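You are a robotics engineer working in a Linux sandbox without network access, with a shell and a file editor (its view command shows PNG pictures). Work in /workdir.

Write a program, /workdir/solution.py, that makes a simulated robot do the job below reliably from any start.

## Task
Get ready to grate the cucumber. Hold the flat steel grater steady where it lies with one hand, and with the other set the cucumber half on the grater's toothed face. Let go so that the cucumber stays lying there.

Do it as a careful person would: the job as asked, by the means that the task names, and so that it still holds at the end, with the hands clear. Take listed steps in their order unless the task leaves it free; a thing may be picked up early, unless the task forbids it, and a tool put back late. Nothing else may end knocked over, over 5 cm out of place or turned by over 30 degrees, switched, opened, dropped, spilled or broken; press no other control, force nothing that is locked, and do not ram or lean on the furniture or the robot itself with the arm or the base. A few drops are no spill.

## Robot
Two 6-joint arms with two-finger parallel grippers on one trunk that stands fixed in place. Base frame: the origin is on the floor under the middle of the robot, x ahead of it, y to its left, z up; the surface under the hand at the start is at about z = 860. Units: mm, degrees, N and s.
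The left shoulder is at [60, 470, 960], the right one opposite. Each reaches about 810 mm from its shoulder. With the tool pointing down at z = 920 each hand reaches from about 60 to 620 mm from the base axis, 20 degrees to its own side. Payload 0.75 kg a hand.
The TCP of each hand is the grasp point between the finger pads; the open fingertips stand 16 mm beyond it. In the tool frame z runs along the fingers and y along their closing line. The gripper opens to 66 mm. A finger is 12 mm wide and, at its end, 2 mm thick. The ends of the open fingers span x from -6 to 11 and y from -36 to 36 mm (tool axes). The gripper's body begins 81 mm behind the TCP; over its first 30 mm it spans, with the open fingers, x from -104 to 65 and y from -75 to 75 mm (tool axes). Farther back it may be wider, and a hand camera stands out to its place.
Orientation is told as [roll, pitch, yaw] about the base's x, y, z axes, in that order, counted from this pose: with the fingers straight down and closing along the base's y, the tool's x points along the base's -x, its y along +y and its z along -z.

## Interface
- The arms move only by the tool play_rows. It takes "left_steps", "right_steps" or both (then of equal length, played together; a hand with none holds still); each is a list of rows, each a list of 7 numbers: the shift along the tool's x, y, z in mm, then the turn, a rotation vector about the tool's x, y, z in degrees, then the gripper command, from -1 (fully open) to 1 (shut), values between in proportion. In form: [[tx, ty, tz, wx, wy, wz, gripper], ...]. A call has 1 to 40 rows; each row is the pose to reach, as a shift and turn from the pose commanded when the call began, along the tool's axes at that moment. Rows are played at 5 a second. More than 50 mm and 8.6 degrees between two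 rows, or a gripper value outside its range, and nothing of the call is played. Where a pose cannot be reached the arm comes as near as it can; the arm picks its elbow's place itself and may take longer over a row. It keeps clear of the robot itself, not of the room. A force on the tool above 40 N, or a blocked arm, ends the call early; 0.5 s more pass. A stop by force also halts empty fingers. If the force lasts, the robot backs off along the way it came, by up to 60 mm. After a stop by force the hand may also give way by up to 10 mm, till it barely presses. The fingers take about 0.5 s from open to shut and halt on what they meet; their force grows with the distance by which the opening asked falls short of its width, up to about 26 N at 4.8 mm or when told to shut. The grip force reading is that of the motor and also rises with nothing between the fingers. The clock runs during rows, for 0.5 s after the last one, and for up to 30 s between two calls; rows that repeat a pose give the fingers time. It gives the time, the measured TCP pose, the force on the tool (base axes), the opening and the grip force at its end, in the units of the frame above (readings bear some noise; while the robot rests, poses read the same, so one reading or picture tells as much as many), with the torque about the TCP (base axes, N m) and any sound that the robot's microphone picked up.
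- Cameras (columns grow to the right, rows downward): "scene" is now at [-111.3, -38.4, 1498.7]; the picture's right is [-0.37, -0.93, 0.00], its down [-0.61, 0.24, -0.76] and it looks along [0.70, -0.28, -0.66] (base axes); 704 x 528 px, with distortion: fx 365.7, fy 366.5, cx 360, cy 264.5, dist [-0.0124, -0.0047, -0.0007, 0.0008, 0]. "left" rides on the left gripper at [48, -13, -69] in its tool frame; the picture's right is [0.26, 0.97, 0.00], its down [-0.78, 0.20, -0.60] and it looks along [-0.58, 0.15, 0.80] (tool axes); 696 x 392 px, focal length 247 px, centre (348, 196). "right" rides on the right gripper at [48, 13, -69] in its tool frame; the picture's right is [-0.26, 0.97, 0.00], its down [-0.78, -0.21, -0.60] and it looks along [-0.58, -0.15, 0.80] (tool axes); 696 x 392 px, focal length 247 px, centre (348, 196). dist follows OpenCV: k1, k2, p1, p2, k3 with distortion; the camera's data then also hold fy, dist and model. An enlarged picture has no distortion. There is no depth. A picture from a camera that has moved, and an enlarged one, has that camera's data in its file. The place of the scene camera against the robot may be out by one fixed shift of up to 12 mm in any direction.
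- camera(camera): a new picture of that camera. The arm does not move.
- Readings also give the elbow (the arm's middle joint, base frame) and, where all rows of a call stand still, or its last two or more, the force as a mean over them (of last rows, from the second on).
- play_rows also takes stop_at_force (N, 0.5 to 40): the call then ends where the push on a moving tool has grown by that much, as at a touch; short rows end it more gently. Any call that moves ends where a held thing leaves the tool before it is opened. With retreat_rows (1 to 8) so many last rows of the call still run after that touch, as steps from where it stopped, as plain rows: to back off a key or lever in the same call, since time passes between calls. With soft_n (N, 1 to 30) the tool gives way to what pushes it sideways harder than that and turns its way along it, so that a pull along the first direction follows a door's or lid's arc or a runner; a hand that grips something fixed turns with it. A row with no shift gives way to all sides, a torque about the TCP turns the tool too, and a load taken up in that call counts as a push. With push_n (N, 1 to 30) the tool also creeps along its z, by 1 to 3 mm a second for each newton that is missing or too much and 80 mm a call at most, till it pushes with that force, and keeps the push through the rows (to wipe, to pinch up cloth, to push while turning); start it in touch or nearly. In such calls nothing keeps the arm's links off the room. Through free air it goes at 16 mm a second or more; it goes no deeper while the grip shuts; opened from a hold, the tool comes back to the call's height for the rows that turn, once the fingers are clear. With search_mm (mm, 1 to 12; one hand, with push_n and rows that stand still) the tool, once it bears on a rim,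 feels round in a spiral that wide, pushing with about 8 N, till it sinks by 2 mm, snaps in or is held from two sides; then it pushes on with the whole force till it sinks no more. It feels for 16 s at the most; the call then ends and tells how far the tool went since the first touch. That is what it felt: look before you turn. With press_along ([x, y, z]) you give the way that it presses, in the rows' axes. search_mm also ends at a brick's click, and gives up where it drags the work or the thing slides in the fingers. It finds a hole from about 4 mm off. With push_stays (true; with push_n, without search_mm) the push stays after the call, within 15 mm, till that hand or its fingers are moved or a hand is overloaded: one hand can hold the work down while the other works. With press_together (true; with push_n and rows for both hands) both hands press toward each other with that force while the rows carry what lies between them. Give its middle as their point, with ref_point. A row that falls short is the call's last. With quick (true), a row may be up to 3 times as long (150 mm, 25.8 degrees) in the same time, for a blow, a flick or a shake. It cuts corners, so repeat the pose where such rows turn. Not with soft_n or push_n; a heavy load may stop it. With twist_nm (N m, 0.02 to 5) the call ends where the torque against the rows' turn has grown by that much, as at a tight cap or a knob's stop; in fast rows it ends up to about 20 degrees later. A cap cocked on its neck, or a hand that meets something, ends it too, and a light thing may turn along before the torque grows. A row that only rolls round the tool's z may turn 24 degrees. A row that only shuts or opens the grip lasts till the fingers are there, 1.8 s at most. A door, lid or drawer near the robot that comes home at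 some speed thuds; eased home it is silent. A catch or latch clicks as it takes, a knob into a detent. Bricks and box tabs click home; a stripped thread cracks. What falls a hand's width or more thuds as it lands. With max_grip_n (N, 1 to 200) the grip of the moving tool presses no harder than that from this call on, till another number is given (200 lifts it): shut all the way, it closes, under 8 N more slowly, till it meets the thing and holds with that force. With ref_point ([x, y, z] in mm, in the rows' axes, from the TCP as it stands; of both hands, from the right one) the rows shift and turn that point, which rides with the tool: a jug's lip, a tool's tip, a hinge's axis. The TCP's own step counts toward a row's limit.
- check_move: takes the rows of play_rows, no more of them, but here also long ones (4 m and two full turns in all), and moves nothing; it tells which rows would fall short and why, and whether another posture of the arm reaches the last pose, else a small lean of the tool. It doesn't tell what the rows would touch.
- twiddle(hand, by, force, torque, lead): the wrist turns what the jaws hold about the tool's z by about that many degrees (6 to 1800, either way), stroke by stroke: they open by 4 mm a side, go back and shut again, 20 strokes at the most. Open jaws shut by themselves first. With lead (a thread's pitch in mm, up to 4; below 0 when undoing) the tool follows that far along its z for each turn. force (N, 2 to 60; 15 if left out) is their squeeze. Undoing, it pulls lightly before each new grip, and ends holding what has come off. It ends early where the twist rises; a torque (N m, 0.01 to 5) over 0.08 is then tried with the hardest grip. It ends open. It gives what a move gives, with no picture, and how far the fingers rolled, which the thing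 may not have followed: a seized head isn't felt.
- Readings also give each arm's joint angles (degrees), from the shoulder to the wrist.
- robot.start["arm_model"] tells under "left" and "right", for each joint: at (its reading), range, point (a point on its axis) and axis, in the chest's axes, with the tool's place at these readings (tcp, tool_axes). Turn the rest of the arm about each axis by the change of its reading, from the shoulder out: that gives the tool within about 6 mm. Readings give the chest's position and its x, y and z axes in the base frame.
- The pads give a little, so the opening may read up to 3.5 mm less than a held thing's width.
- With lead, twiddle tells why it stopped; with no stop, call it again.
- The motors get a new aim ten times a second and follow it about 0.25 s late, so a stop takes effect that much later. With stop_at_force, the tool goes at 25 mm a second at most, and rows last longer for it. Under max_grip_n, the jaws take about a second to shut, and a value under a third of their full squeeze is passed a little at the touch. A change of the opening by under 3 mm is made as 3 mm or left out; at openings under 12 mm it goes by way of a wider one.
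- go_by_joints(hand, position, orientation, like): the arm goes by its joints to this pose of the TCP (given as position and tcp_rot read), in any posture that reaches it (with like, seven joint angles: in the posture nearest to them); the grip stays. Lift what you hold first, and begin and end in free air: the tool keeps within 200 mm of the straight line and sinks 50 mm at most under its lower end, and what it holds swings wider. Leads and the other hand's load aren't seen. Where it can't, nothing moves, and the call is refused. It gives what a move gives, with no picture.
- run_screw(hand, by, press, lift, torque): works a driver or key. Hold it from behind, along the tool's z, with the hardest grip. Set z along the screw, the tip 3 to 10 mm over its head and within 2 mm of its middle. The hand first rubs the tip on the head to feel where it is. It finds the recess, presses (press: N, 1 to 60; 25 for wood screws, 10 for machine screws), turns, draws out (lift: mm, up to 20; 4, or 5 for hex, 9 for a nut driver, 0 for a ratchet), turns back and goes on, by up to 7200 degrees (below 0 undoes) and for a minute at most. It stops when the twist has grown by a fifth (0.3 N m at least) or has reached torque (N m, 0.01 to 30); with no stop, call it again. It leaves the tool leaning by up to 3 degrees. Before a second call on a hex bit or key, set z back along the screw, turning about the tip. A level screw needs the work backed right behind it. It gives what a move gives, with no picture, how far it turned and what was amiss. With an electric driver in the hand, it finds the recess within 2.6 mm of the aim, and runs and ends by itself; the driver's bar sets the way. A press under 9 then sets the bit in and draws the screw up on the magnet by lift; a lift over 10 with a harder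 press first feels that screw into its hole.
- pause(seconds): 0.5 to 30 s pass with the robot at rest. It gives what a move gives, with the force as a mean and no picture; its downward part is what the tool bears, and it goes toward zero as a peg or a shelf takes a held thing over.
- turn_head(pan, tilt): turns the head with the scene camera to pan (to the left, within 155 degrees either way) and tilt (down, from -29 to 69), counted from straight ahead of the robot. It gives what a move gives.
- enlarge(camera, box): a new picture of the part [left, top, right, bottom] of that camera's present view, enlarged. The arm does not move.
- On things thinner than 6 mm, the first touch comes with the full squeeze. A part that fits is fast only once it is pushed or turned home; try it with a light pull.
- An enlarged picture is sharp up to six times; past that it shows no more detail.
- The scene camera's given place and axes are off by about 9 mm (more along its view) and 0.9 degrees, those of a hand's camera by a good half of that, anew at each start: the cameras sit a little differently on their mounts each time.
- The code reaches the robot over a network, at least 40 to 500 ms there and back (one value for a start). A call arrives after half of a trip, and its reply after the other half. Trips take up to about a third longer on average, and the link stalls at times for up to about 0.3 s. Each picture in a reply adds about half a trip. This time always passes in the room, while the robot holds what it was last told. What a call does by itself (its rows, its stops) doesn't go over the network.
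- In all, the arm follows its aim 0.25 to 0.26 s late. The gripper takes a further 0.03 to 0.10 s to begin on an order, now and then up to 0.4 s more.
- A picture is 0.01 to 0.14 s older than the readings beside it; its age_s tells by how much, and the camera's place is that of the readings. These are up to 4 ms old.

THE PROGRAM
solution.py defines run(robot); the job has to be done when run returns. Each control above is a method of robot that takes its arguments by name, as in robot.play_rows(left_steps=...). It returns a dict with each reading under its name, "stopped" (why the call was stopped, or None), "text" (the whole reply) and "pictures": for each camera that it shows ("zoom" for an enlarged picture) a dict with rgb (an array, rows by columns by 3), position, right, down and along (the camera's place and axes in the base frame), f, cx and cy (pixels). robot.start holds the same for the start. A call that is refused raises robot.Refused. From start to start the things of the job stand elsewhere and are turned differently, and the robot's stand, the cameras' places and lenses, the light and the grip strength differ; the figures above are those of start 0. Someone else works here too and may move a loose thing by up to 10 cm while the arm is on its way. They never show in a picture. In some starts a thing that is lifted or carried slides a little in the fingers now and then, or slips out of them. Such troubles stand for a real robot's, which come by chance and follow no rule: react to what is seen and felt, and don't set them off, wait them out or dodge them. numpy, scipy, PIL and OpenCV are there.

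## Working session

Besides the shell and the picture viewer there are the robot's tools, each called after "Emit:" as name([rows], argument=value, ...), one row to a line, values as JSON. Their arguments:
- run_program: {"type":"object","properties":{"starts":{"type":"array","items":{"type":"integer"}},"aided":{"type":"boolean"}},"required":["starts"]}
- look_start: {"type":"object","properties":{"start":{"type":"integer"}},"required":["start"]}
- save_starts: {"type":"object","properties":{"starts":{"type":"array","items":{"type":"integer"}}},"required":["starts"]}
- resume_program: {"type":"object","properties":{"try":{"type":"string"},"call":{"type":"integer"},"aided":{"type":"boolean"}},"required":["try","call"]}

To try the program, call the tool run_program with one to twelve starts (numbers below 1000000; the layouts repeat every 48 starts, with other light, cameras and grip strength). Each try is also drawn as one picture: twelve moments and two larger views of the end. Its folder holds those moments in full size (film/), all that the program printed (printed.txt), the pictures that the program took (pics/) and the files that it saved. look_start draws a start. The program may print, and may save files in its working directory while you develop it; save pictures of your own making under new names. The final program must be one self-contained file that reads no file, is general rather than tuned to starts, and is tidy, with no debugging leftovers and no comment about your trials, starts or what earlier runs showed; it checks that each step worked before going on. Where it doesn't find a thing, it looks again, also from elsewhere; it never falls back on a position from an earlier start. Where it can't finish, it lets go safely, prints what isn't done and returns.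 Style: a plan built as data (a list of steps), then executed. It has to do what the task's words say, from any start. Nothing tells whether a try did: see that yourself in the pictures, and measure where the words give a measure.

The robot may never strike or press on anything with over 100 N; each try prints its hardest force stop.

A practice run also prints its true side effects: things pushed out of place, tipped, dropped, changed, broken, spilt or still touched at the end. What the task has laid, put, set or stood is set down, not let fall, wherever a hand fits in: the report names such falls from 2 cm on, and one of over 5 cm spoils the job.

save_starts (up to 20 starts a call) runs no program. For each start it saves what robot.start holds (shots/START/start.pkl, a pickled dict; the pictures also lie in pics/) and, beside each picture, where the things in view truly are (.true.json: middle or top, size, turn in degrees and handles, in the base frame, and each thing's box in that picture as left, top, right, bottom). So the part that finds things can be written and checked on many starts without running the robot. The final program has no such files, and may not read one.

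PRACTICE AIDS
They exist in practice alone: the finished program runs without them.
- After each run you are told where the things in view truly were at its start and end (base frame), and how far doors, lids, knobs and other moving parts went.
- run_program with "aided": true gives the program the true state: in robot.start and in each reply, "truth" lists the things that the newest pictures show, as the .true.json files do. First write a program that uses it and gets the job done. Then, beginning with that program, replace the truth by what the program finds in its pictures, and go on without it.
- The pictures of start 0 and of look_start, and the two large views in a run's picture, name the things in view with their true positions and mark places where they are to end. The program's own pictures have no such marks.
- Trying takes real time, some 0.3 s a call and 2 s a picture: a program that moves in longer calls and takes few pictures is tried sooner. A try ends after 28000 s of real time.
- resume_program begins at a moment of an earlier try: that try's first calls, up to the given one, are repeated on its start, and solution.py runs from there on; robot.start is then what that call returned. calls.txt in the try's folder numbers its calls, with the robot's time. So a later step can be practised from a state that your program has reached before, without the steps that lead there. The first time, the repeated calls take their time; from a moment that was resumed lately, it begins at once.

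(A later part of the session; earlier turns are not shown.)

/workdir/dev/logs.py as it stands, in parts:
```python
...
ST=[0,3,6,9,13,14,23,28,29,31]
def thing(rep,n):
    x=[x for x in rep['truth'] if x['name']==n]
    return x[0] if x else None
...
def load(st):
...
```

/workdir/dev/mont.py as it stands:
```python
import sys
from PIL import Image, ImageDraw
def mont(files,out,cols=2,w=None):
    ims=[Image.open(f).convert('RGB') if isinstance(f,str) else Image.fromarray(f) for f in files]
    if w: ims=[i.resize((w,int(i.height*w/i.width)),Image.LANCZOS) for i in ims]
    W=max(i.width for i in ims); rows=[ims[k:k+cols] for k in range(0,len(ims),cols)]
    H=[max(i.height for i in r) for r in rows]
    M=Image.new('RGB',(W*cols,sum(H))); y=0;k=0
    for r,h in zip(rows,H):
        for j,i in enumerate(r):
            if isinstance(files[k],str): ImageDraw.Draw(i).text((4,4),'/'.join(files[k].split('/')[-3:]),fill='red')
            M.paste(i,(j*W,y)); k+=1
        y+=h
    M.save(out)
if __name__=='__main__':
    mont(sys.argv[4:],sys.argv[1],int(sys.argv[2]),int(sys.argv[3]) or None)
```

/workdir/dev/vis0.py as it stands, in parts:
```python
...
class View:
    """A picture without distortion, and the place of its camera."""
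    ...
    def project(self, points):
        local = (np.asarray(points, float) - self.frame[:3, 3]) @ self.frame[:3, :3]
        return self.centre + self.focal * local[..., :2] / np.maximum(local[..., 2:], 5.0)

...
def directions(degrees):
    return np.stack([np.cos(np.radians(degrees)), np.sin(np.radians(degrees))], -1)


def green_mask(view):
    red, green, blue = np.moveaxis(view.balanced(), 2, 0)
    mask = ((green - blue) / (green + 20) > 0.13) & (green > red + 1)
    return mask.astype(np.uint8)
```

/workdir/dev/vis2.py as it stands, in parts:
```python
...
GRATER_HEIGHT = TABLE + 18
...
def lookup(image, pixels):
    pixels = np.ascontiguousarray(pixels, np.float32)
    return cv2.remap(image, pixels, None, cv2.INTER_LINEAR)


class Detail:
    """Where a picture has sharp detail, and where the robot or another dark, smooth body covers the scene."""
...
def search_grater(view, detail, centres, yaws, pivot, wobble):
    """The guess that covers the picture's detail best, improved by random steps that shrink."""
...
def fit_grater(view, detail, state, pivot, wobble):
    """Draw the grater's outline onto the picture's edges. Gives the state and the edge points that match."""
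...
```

View /workdir/dev/v.png

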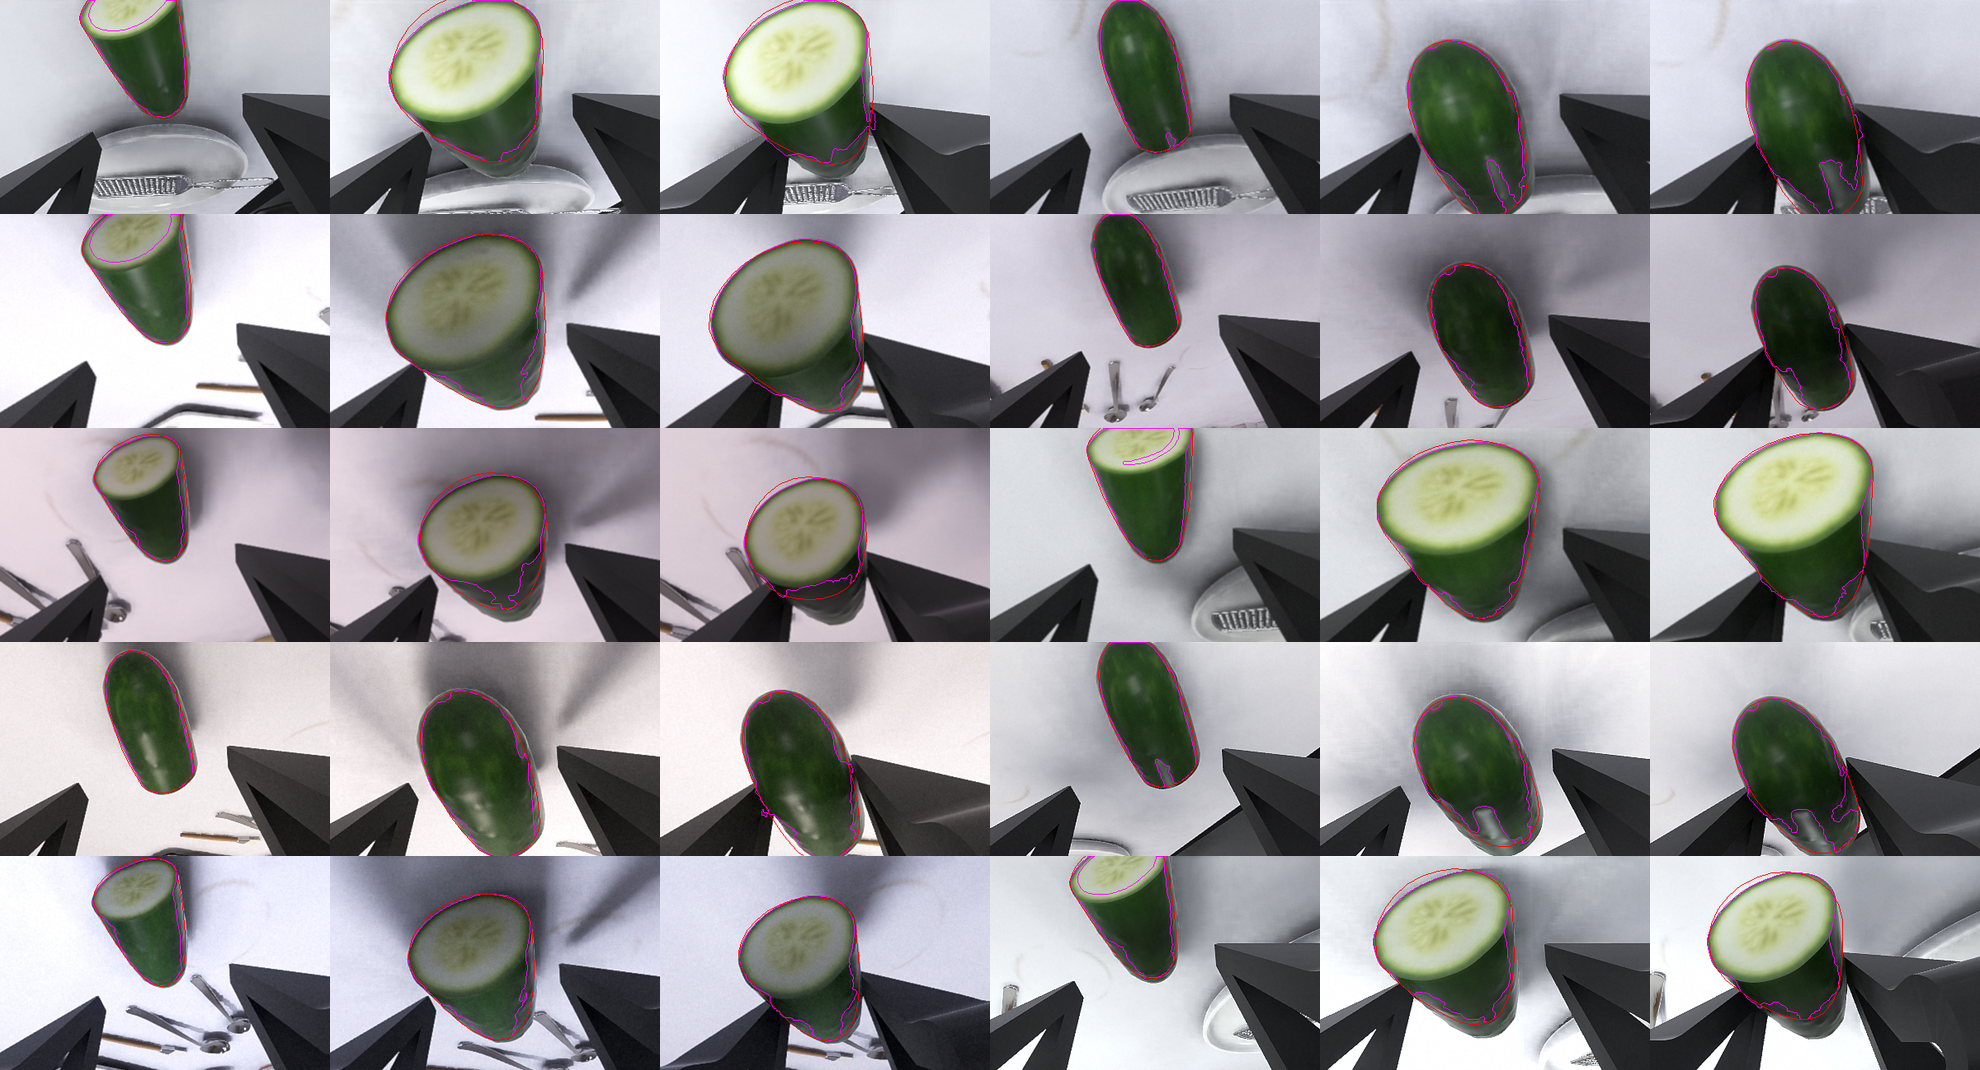

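```bash
cd /workdir/dev; cat > t6.py <<'E'
from logs import *
import json
def grid(*axes): return np.stack(np.meshgrid(*axes),-1).reshape(-1,len(axes))
def find_plate(view,detail,near):
    edge=np.minimum(np.hypot(*detail.slopes),0.03)*detail.open
    centres=near[:2]+grid(np.arange(-110,111,2.),np.arange(-110,111,2.))
    ring=111.5*directions(np.arange(0,360,6))
    pts=centres[:,None]+ring
    sc=lookup(edge,view.project(np.concatenate([pts,np.full_like(pts[...,:1],880)],-1))).mean(1)
    return centres[np.argmax(sc)],sc.max()
def coarse(v):
    G=grid(np.arange(300,680,10.),np.arange(-300,400,10.),[GRATER_HEIGHT],np.arange(-50,51,10.))
    return search_grater(v,Detail(v),G[:,:3],G[:,3],G[:,:3].mean(0),0.1)
for st in ST:
    D,m=load(st); g=np.array(thing(D[2][4],'grater')['centre']); t0=time.time()
    s,sc=coarse(D[2][2]); t1=time.time()-t0
    v=D[3][2]; d=Detail(v); rng=np.random.default_rng(0)
    s1,_=search_grater(v,d,s[:3]+rng.normal(size=(3000,3))*[12,12,0],s[5]+rng.normal(size=3000)*5,s[:3],.1)
    s2,n,fr=fit_grater(v,d,s1,s[:3],.1)
    p,ps=find_plate(v,d,s2)
    print(st,s-np.r_[g,0,0,0],f'{sc:.0f} {t1:.1f}s',s2-s,f'{fr:.2f}',p-s2[:2],f'{ps:.3f}')
out=[]
for st in range(36):
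    S=pickle.load(open(f'../shots/{st}/start.pkl','rb')); d=json.load(open(glob.glob(f'../shots/{st}/pics/*scene.true.json')[0]))
    d=d if isinstance(d,list) else d['things']; g=[x for x in d if x['name']=='grater']
    s,sc=coarse(View(S['pictures']['scene']))
    out.append(f"{st}:{np.linalg.norm(s[:3]-g[0]['centre']) if g else -1:.0f}/{s[5]:.0f}/{sc:.0f}")
print(' '.join(out))
E
python t6.py
```

```text
0 [ 217.9 -289.7    2.6   -0.7   -0.4  -44.1] 32 1.8s [ 6.4 18.9  0.1  0.6  0.6 22.4] 0.00 [-108.  110.] 0.005
3 [34.1 13.2  1.8 -0.5  0.4 -1. ] 26 1.5s [-10.6   3.2  -1.8   0.5  -1.8   1.1] 0.85 [ 38. -14.] 0.024
6 [ 48.5  16.1   2.2   0.2  -0.3 -12.8] 24 1.6s [-37.3   1.5  -1.3  -0.2   1.8   4.6] 0.25 [ 30. -26.] 0.027
9 [ 213.5 -291.4   -1.5    0.5   -0.7  -43. ] 30 1.6s [ 1.5  3.5  0.7 -0.2  0.9 14.5] 0.00 [-58.  86.] 0.004
13 [57.1 13.7  3.1  0.6 -1.1  0.5] 29 1.2s [-36.3   1.8  -3.3  -0.4   0.2   0.1] 0.86 [ 36. -12.] 0.024
14 [33.7  9.5 -0.3  0.7  0.5 -0.5] 32 1.3s [-38.6   2.3   0.4  -0.8  -0.3   0. ] 0.89 [ 36. -16.] 0.028
23 [ 47.9 -17.9   3.5   1.1  -0.6  -2. ] 27 1.1s [-6.5  2.6 -3.4 -1.1 -0.5  1.5] 0.84 [2. 4.] 0.017
28 [ 214.3 -294.3    0.2    0.    -0.9  -43. ] 30 1.9s [-18.6  23.9  -0.4   0.    1.   21.8] 0.00 [-62.  76.] 0.004
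29 [ 29.7 -25.7  -1.6  -0.3  -0.   -1.7] 31 1.2s [-40.4   4.2   1.8   0.3   0.3   2.1] 0.95 [ 36. -16.] 0.027
31 [ 243.1 -283.7    0.     0.9   -0.8  -44.3] 31 1.8s [-46.5  10.4  -0.6  -0.9   0.8  22.8] 0.00 [-90.  68.] 0.007
0:327/-19/30 1:263/-14/36 2:254/-5/34 3:281/-3/29 4:349/-19/33 5:137/-5/34 6:228/0/34 7:249/23/33 8:197/46/30 9:323/13/33 10:306/-17/36 11:83/-26/25 12:257/1/36 13:181/45/27 14:272/-7/33 15:155/-12/31 16:187/14/41 17:212/14/36 18:38/-2/39 19:261/-6/30 20:321/22/29 21:200/0/34 22:318/13/32 23:47/-1/33 24:8/0/33 25:206/24/32 26:158/12/38 27:355/23/30 28:154/4/33 29:181/-8/36 30:411/-13/34 31:284/8/31 32:262/-5/35 33:370/-18/31 34:338/-10/30 35:190/-0/32
```

```bash
cd /workdir/dev; python - <<'E'
from logs import *
ims=[]
for st in (23,6,29,31):
    D,m=load(st); ims+= [D[2][2].rgb,D[3][2].rgb]
mont(ims,'v.png',4,480)
E
```

```text
(no output)
```

View /workdir/dev/v.png

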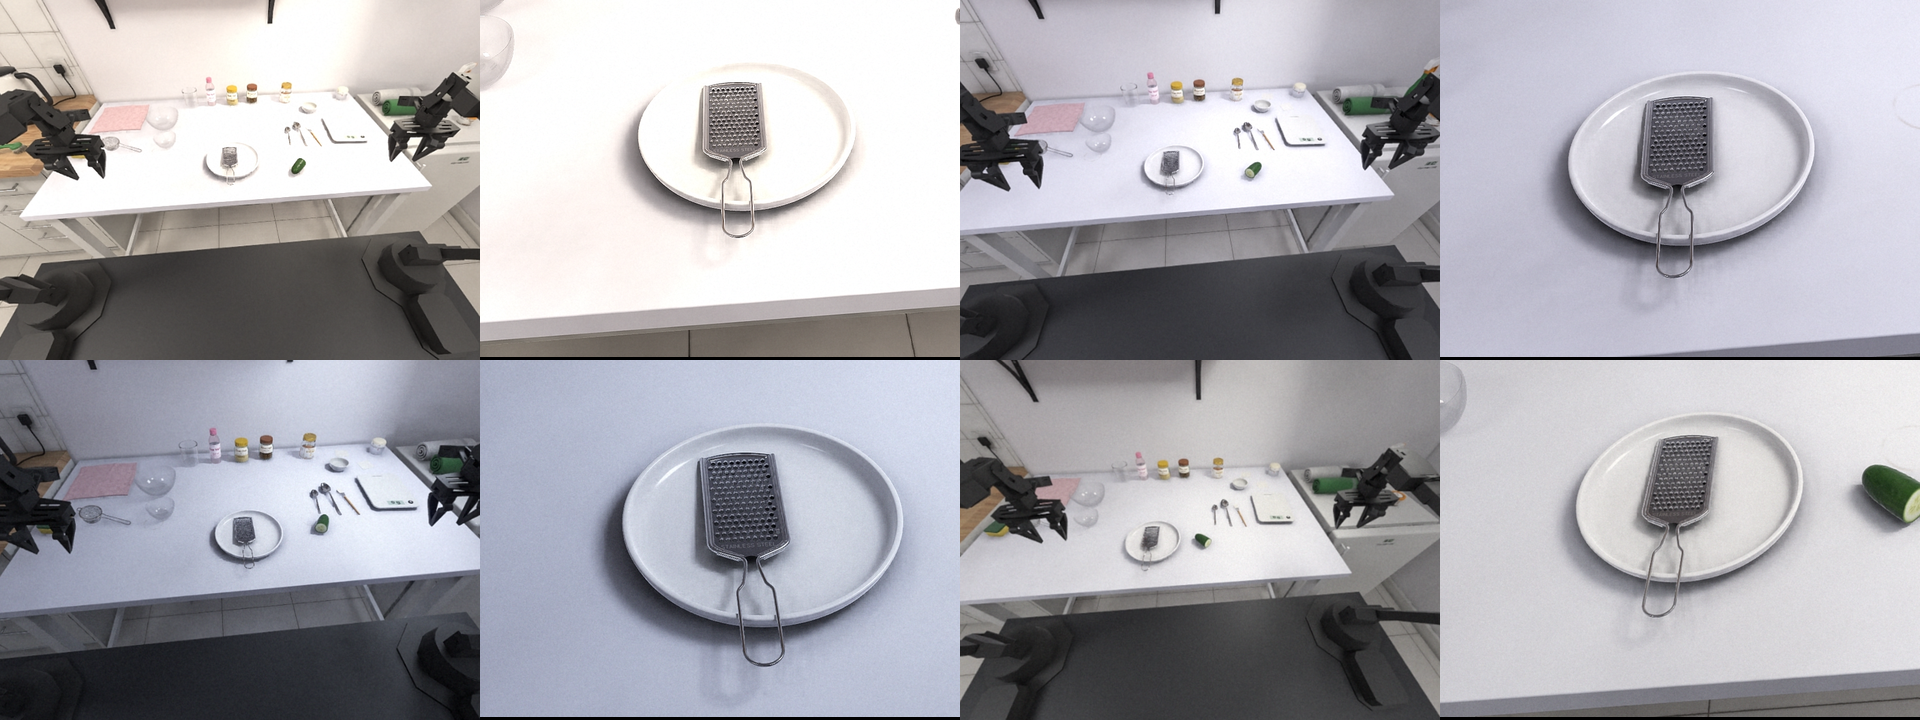

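```bash
cd /workdir/dev; cat > t6.py <<'E'
from logs import *
import json
def grid(*axes): return np.stack(np.meshgrid(*axes),-1).reshape(-1,len(axes))
def ring(radius,step=6): 
    return np.c_[radius*directions(np.arange(0,360,step)),np.zeros(360//step)]
def find_plate(view,detail,near):
    span=np.arange(-110,111,2.)
    centres=grid(near[0]+span,near[1]+span,[880])
    pixels=view.project(centres[:,None]+ring(111))
    along=np.gradient(view.project(near+ring(111)),axis=0); along/=np.linalg.norm(along,axis=1,keepdims=True)
    across=lookup(detail.slopes[0],pixels)*along[:,1]-lookup(detail.slopes[1],pixels)*along[:,0]
    alo=lookup(detail.slopes[0],pixels)*along[:,0]+lookup(detail.slopes[1],pixels)*along[:,1]
    sc=np.clip(np.abs(across)-2*np.abs(alo),0,0.02).mean(1)
    k=np.argmax(sc)
    return centres[k],sc.max(),sc[np.linalg.norm(centres-centres[k],axis=1)>20].max()
def sheets(view):
    grey=view.rgb.astype(np.float32).mean(2); grey/=np.percentile(grey,85)
    grey[green_mask(view)>0]=1
    spots=grid(np.arange(300,750,6.),np.arange(-350,450,6.),[GRATER_HEIGHT])
    inner=lookup(grey,view.project(spots[:,None]+np.vstack([ring(10,60),ring(22,30)])))
    outer=lookup(grey,view.project(spots[:,None]+ring(80,15)))
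    sc=np.percentile(outer,30,axis=1)-np.percentile(inner,70,axis=1)
    found=[]
    while len(found)<3 and sc.max()>0.1:
        found.append((spots[np.argmax(sc)],sc.max())); sc[np.linalg.norm(spots-found[-1][0],axis=1)<90]=0
    return found
for st in ST:
    D,m=load(st); g=np.array(thing(D[2][4],'grater')['centre']); t0=time.time()
    F=sheets(D[2][2]); t1=time.time()-t0; s=F[0][0]
    v=D[3][2]; d=Detail(v); rng=np.random.default_rng(0)
    G=grid(np.arange(35,96,10.),np.arange(-10,11,10.),np.arange(-180,180,6.)); w=directions(G[:,2])
    C=s-np.c_[G[:,:1]*w+G[:,1:2]*w[:,::-1]*[-1,1],0*G[:,0]]
    s1,_=search_grater(v,d,C,G[:,2],s,.1)
    s2,n,fr=fit_grater(v,d,s1,s,.1)
    p,ps,p2=find_plate(v,d,s2[:3])
    print(st,[f'{x-g} {y:.2f}' for x,y in F],s2-np.r_[g,0,0,0],f'{fr:.2f}',p-s2[:3],f'{ps:.4f} {p2:.4f} {time.time()-t0:.1f}s')
out=[]
for st in range(36):
    S=pickle.load(open(f'../shots/{st}/start.pkl','rb')); d=json.load(open(glob.glob(f'../shots/{st}/pics/*scene.true.json')[0]))
    d=d if isinstance(d,list) else d['things']; g=[x for x in d if x['name']=='grater']
    F=sheets(View(S['pictures']['scene']))
    out.append(f"{st}:"+','.join(f"{np.linalg.norm(x-g[0]['centre']-[60,0,0]) if g else -1:.0f}/{y:.2f}" for x,y in F))
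print(' '.join(out))
E
python t6.py
```

```text
0 ['[56. -3.  0.] 0.60', '[ 266. -345.    0.] 0.51', '[-70.  27.   0.] 0.26'] [16.9  0.9 -0.4  0.1 -1.1 -0.4] 0.89 [ 36.  -12.    2.4] 0.0169 0.0106 0.9s
3 ['[66. 16.  0.] 0.57', '[  42. -140.    0.] 0.34', '[-66.  40.   0.] 0.25'] [24.3 16.3 -0.7  0.  -1.4  0.1] 0.86 [ 36.  -14.    2.7] 0.0159 0.0107 0.8s
6 ['[48.  0.  0.] 0.57', '[-78.  18.   0.] 0.29', '[ 228. -300.    0.] 0.18'] [ 3.1  3.5 -0.6  0.1 -1.   0.1] 0.88 [ 36.  -12.    2.6] 0.0175 0.0110 0.8s
9 ['[50.  7.  0.] 0.59', '[ 254. -341.    0.] 0.40', '[ -34. -335.    0.] 0.25'] [ 9.7  2.2 -0.1  0.1 -0.4 -0.4] 0.90 [ 34.  -14.    2.1] 0.0179 0.0105 0.8s
13 ['[66. 19.  0.] 0.57', '[-66.  19.   0.] 0.32', '[-210.  361.    0.] 0.20'] [20.9 15.5 -0.4  0.1 -0.9  0.6] 0.85 [ 36.  -12.    2.4] 0.0159 0.0092 0.8s
14 ['[22. 13.  0.] 0.67', '[ 232. -329.    0.] 0.55', '[-80.  37.   0.] 0.23'] [-4.9 11.9  0.  -0.   0.2 -0.5] 0.89 [ 36. -16.   2.] 0.0195 0.0138 0.8s
23 ['[ 72. -15.   0.] 0.51', '[-198.  375.    0.] 0.21', '[-42.  -3.   0.] 0.21'] [ 42.5 -15.4  -0.1  -0.   -0.7  -0.5] 0.82 [2.  4.  2.1] 0.0104 0.0099 0.8s
28 ['[34. -4.  0.] 0.59', '[ 268. -352.    0.] 0.42', '[-80.  14.   0.] 0.18'] [ 9.4 -0.9 -0.3  0.1 -1.2 -0.3] 0.84 [ 34.  -10.    2.3] 0.0147 0.0109 1.0s
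29 ['[  8. -19.   0.] 0.61', '[  14. -271.    0.] 0.36', '[ 212. -301.    0.] 0.29'] [-10.7 -21.5   0.1  -0.    0.3   0.4] 0.94 [ 36.  -14.    1.9] 0.0173 0.0130 0.8s
31 ['[46. 15.  0.] 0.62', '[ 292. -333.    0.] 0.44', '[136.  15.   0.] 0.32'] [26.1 11.6  0.1  0.   0.1  0.1] 0.68 [ 42.  -12.    1.9] 0.0138 0.0110 0.8s
0:256/0.88,5/0.64,363/0.35 1:315/0.89,244/0.64,148/0.63 2:364/0.73,46/0.64,302/0.55 3:268/0.73,316/0.72,143/0.63 4:285/0.68,166/0.62,9/0.55 5:230/0.88,222/0.73,47/0.53 6:348/0.69,42/0.60,207/0.51 7:218/0.85,360/0.79,292/0.76 8:236/0.77,365/0.59,8/0.57 9:435/0.79,202/0.76,10/0.59 10:306/0.80,33/0.59,241/0.57 11:399/0.92,25/0.58,134/0.26 12:364/0.82,222/0.73,16/0.59 13:378/0.84,248/0.77,233/0.51 14:223/0.91,312/0.79,26/0.68 15:227/0.74,210/0.70,40/0.51 16:286/0.85,231/0.70,18/0.60 17:310/0.77,262/0.70,39/0.57 18:325/0.75,205/0.61,357/0.45 19:312/0.90,228/0.73,108/0.68 20:325/0.69,14/0.64,218/0.56 21:355/0.89,201/0.73,208/0.55 22:291/0.94,196/0.75,11/0.61 23:262/0.73,334/0.65,210/0.53 24:209/0.63,52/0.61,318/0.57 25:322/0.81,232/0.75,33/0.56 26:225/0.78,369/0.77,27/0.59 27:233/0.84,365/0.78,243/0.69 28:153/0.83,251/0.70,9/0.61 29:179/0.80,36/0.61,270/0.31 30:325/0.79,246/0.74,2/0.51 31:370/0.75,9/0.60,201/0.54 32:283/0.78,158/0.77,9/0.63 33:238/0.73,321/0.72,12/0.55 34:379/0.86,49/0.60,148/0.25 35:358/0.71,215/0.66,33/0.52
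```

```bash
cd /workdir/dev; cat > t7.py <<'E'
from logs import *
def grid(*axes): return np.stack(np.meshgrid(*axes),-1).reshape(-1,len(axes))
def ring(radius,step=6): 
    return np.c_[radius*directions(np.arange(0,360,step)),np.zeros(360//step)]
def find_plate(view,detail,near,clip,rad,z):
    span=np.arange(-110,111,2.)
    centres=grid(near[0]+span,near[1]+span,[z])
    pixels=view.project(centres[:,None]+ring(rad,4))
    along=np.gradient(view.project(near+ring(rad,4)),axis=0); along/=np.linalg.norm(along,axis=1,keepdims=True)
    a,b=lookup(detail.slopes[0],pixels),lookup(detail.slopes[1],pixels)
    across=a*along[:,1]-b*along[:,0]; alo=a*along[:,0]+b*along[:,1]
    sc=np.clip((np.abs(across)-3*np.abs(alo))/clip,0,1).mean(1)
    k=np.argmax(sc)
    return centres[k],sc.max(),sc[np.linalg.norm(centres-centres[k],axis=1)>20].max()
for st in ST:
    D,m=load(st); g=np.array(thing(D[2][4],'grater')['centre'])
    v=D[3][2]; d=Detail(v); rng=np.random.default_rng(0)
    s1,_=search_grater(v,d,g+rng.normal(size=(3000,3))*[20,20,0],rng.normal(size=3000),g,.1)
    s2,n,fr=fit_grater(v,d,s1,g,.1)
    o=''
    for clip,rad,z in ((.004,111,880),(.008,111,880),(.004,109,880),(.004,106,882)):
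        p,ps,p2=find_plate(v,d,s2[:3],clip,rad,z); o+=f'{(p-s2[:3])[:2]} {ps:.2f} {p2:.2f} | '
    print(st,o)
E
python t7.py
```

```text
0 [ 38. -14.] 0.92 0.81 | [ 38. -14.] 0.89 0.71 | [24. -2.] 0.83 0.70 | [24. -2.] 0.78 0.61 | 
3 [ 38. -14.] 0.91 0.81 | [ 38. -14.] 0.88 0.71 | [24. -2.] 0.79 0.72 | [ 18. -12.] 0.71 0.61 | 
6 [ 38. -12.] 0.92 0.75 | [ 38. -14.] 0.90 0.67 | [24. -2.] 0.81 0.68 | [22. -2.] 0.80 0.65 | 
9 [ 34. -14.] 0.96 0.80 | [ 34. -14.] 0.95 0.68 | [ 36. -14.] 0.88 0.74 | [22. -2.] 0.83 0.68 | 
13 [ 38. -12.] 0.90 0.75 | [ 38. -12.] 0.86 0.63 | [22. -2.] 0.81 0.68 | [18. -2.] 0.78 0.59 | 
14 [ 36. -16.] 0.98 0.83 | [ 36. -16.] 0.97 0.78 | [ 32. -14.] 0.94 0.82 | [26. -2.] 0.83 0.66 | 
23 [28. -2.] 0.70 0.63 | [22. -2.] 0.62 0.52 | [26. -2.] 0.63 0.58 | [26. -6.] 0.60 0.55 | 
28 [ 36. -12.] 0.89 0.79 | [ 36. -12.] 0.87 0.71 | [26. -4.] 0.85 0.68 | [26. -4.] 0.83 0.62 | 
29 [ 36. -16.] 0.92 0.80 | [ 36. -14.] 0.88 0.74 | [ 34. -14.] 0.87 0.73 | [32. -8.] 0.69 0.61 | 
31 [ 40. -12.] 0.81 0.72 | [ 40. -12.] 0.77 0.64 | [30. -4.] 0.78 0.62 | [26. -8.] 0.73 0.57 | 
```

```bash
cd /workdir/dev; cat > t7.py <<'E'
from logs import *
def grid(*axes): return np.stack(np.meshgrid(*axes),-1).reshape(-1,len(axes))
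def ring(radius,step=6): 
    return np.c_[radius*directions(np.arange(0,360,step)),np.zeros(360//step)]
def sc1(view,detail,centres,clip,rad,z):
    R=ring(rad,4)+[0,0,z]
    pixels=view.project(centres[:,None]+R)
    along=np.gradient(view.project(centres.mean(0)+R),axis=0); along/=np.linalg.norm(along,axis=1,keepdims=True)
    a,b=lookup(detail.slopes[0],pixels),lookup(detail.slopes[1],pixels)
    across=a*along[:,1]-b*along[:,0]; alo=a*along[:,0]+b*along[:,1]
    return np.clip((np.abs(across)-3*np.abs(alo))/clip,0,1).mean(1)
for st in ST:
    D,m=load(st); g=np.array(thing(D[2][4],'grater')['centre'])
    v=D[3][2]; d=Detail(v); rng=np.random.default_rng(0)
    s1,_=search_grater(v,d,g+rng.normal(size=(3000,3))*[20,20,0],rng.normal(size=3000),g,.1)
    s2,n,fr=fit_grater(v,d,s1,g,.1)
    o=''; span=np.arange(-90,91,1.5)
    C=grid(s2[0]+span,s2[1]+span,[0])
    for L in ([(111.5,880)],[(112,879)],[(113,880)],[(112,879),(107,882)],[(112,880),(106,881)],[(112,878),(110,882),(106,881)]):
        sc=sum(sc1(v,d,C,.005,*x) for x in L)/len(L); k=np.argmax(sc)
        o+=f'{(C[k]-s2[:3])[:2]} {sc[k]:.2f} | '
    print(st,o)
E
python t7.py
```

```text
0 [ 34.5 -13.5] 0.95 | [ 36.  -13.5] 0.96 | [ 34.5 -15. ] 0.93 | [ 37.5 -13.5] 0.79 | [ 39. -12.] 0.74 | [25.5  0. ] 0.75 | 
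3 [ 37.5 -12. ] 0.92 | [ 40.5 -13.5] 0.94 | [ 36. -12.] 0.94 | [ 40.5 -13.5] 0.74 | [22.5 -1.5] 0.68 | [ 39. -12.] 0.70 | 
6 [ 34.5 -13.5] 0.95 | [ 36. -12.] 0.97 | [ 34.5 -13.5] 0.95 | [ 37.5 -15. ] 0.79 | [22.5 -1.5] 0.76 | [24.  -1.5] 0.75 | 
9 [ 34.5 -13.5] 0.95 | [ 36.  -13.5] 0.96 | [ 36. -15.] 0.98 | [ 34.5 -15. ] 0.82 | [21. -3.] 0.76 | [ 36.  -13.5] 0.80 | 
13 [ 36. -12.] 0.93 | [ 36. -12.] 0.91 | [ 36. -15.] 0.90 | [ 39. -12.] 0.73 | [19.5 -1.5] 0.71 | [25.5 -1.5] 0.73 | 
14 [ 36. -15.] 0.99 | [ 36. -15.] 0.98 | [18.  -1.5] 0.85 | [ 31.5 -15. ] 0.83 | [ 36. -15.] 0.77 | [ 33. -12.] 0.80 | 
23 [28.5 -1.5] 0.71 | [28.5 -1.5] 0.69 | [28.5  0. ] 0.71 | [22.5 -3. ] 0.60 | [24. -6.] 0.56 | [24. -3.] 0.58 | 
28 [ 34.5 -13.5] 0.93 | [ 36. -12.] 0.96 | [ 34.5 -13.5] 0.96 | [ 37.5 -12. ] 0.81 | [24. -3.] 0.77 | [25.5 -4.5] 0.78 | 
29 [ 36.  -13.5] 0.93 | [ 37.5 -15. ] 0.95 | [ 31.5 -13.5] 0.89 | [ 31.5 -12. ] 0.80 | [ 36. -15.] 0.74 | [ 33. -12.] 0.82 | 
31 [ 40.5 -12. ] 0.86 | [ 42. -12.] 0.89 | [ 42. -12.] 0.93 | [31.5 -3. ] 0.70 | [33.  -7.5] 0.70 | [27.  -4.5] 0.69 | 
```

```bash
cd /workdir/dev; sed -i 's/^    return np.clip((np.abs(across)-3\*np.abs(alo))\/clip,0,1).mean(1)/    return np.clip((np.maximum(S*across,-W*S*across)-2*np.abs(alo))\/clip,0,1).mean(1)/; s/^    for L in .*/    for S,W,c in ((1,0,.005),(-1,0,.005),(1,.3,.01),(-1,.3,.01),(1,0,.02),(-1,0,.02)):/; s/sc=sum(sc1(v,d,C,.005,\*x) for x in L)\/len(L)/sc=sc1(v,d,C,c,111.5,880)/' t7.py; python t7.py
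```

```text
0 [ 42.  -13.5] 0.59 | [ 37.5 -15. ] 0.61 | [ 37.5 -12. ] 0.77 | [ 37.5 -12. ] 0.83 | [ 34.5 -16.5] 0.49 | [ 37.5 -13.5] 0.51 | 
3 [ 27.  -13.5] 0.60 | [ 39. -15.] 0.80 | [ 39.  -13.5] 0.72 | [ 39. -15.] 0.80 | [ 27.  -13.5] 0.50 | [ 39. -15.] 0.70 | 
6 [ 42.  -13.5] 0.57 | [ 37.5 -15. ] 0.60 | [ 37.5 -12. ] 0.81 | [ 36. -12.] 0.82 | [ 33.  -13.5] 0.46 | [ 37.5 -13.5] 0.53 | 
9 [ 37.5 -16.5] 0.79 | [34.5 -7.5] 0.61 | [ 34.5 -13.5] 0.82 | [ 34.5 -13.5] 0.81 | [ 37.5 -16.5] 0.64 | [36. -9.] 0.47 | 
13 [ 42.  -13.5] 0.61 | [ 37.5 -13.5] 0.62 | [ 36. -12.] 0.73 | [ 36. -12.] 0.72 | [ 27. -15.] 0.47 | [ 37.5 -12. ] 0.51 | 
14 [ 36. -15.] 0.99 | [33.  -7.5] 0.67 | [ 36. -15.] 0.99 | [ 30.  -13.5] 0.80 | [ 36. -15.] 0.98 | [ 34.5 -10.5] 0.47 | 
23 [ 25.5 -13.5] 0.59 | [6. 0.] 0.59 | [ 24.  -13.5] 0.53 | [6. 0.] 0.57 | [ 24.  -13.5] 0.47 | [6.  4.5] 0.51 | 
28 [ 42. -12.] 0.55 | [ 37.5 -15. ] 0.80 | [ 37.5 -12. ] 0.73 | [ 37.5 -15. ] 0.79 | [ 28.5 -16.5] 0.46 | [ 37.5 -15. ] 0.63 | 
29 [ 36. -15.] 0.94 | [ 30.  -16.5] 0.55 | [ 36. -15.] 0.90 | [ 30. -12.] 0.73 | [ 36. -15.] 0.83 | [12.  3.] 0.46 | 
31 [ 31.5 -16.5] 0.61 | [ 42. -15.] 0.67 | [ 43.5 -12. ] 0.71 | [ 40.5 -12. ] 0.80 | [ 31.5 -16.5] 0.52 | [ 40.5 -13.5] 0.60 | 
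```

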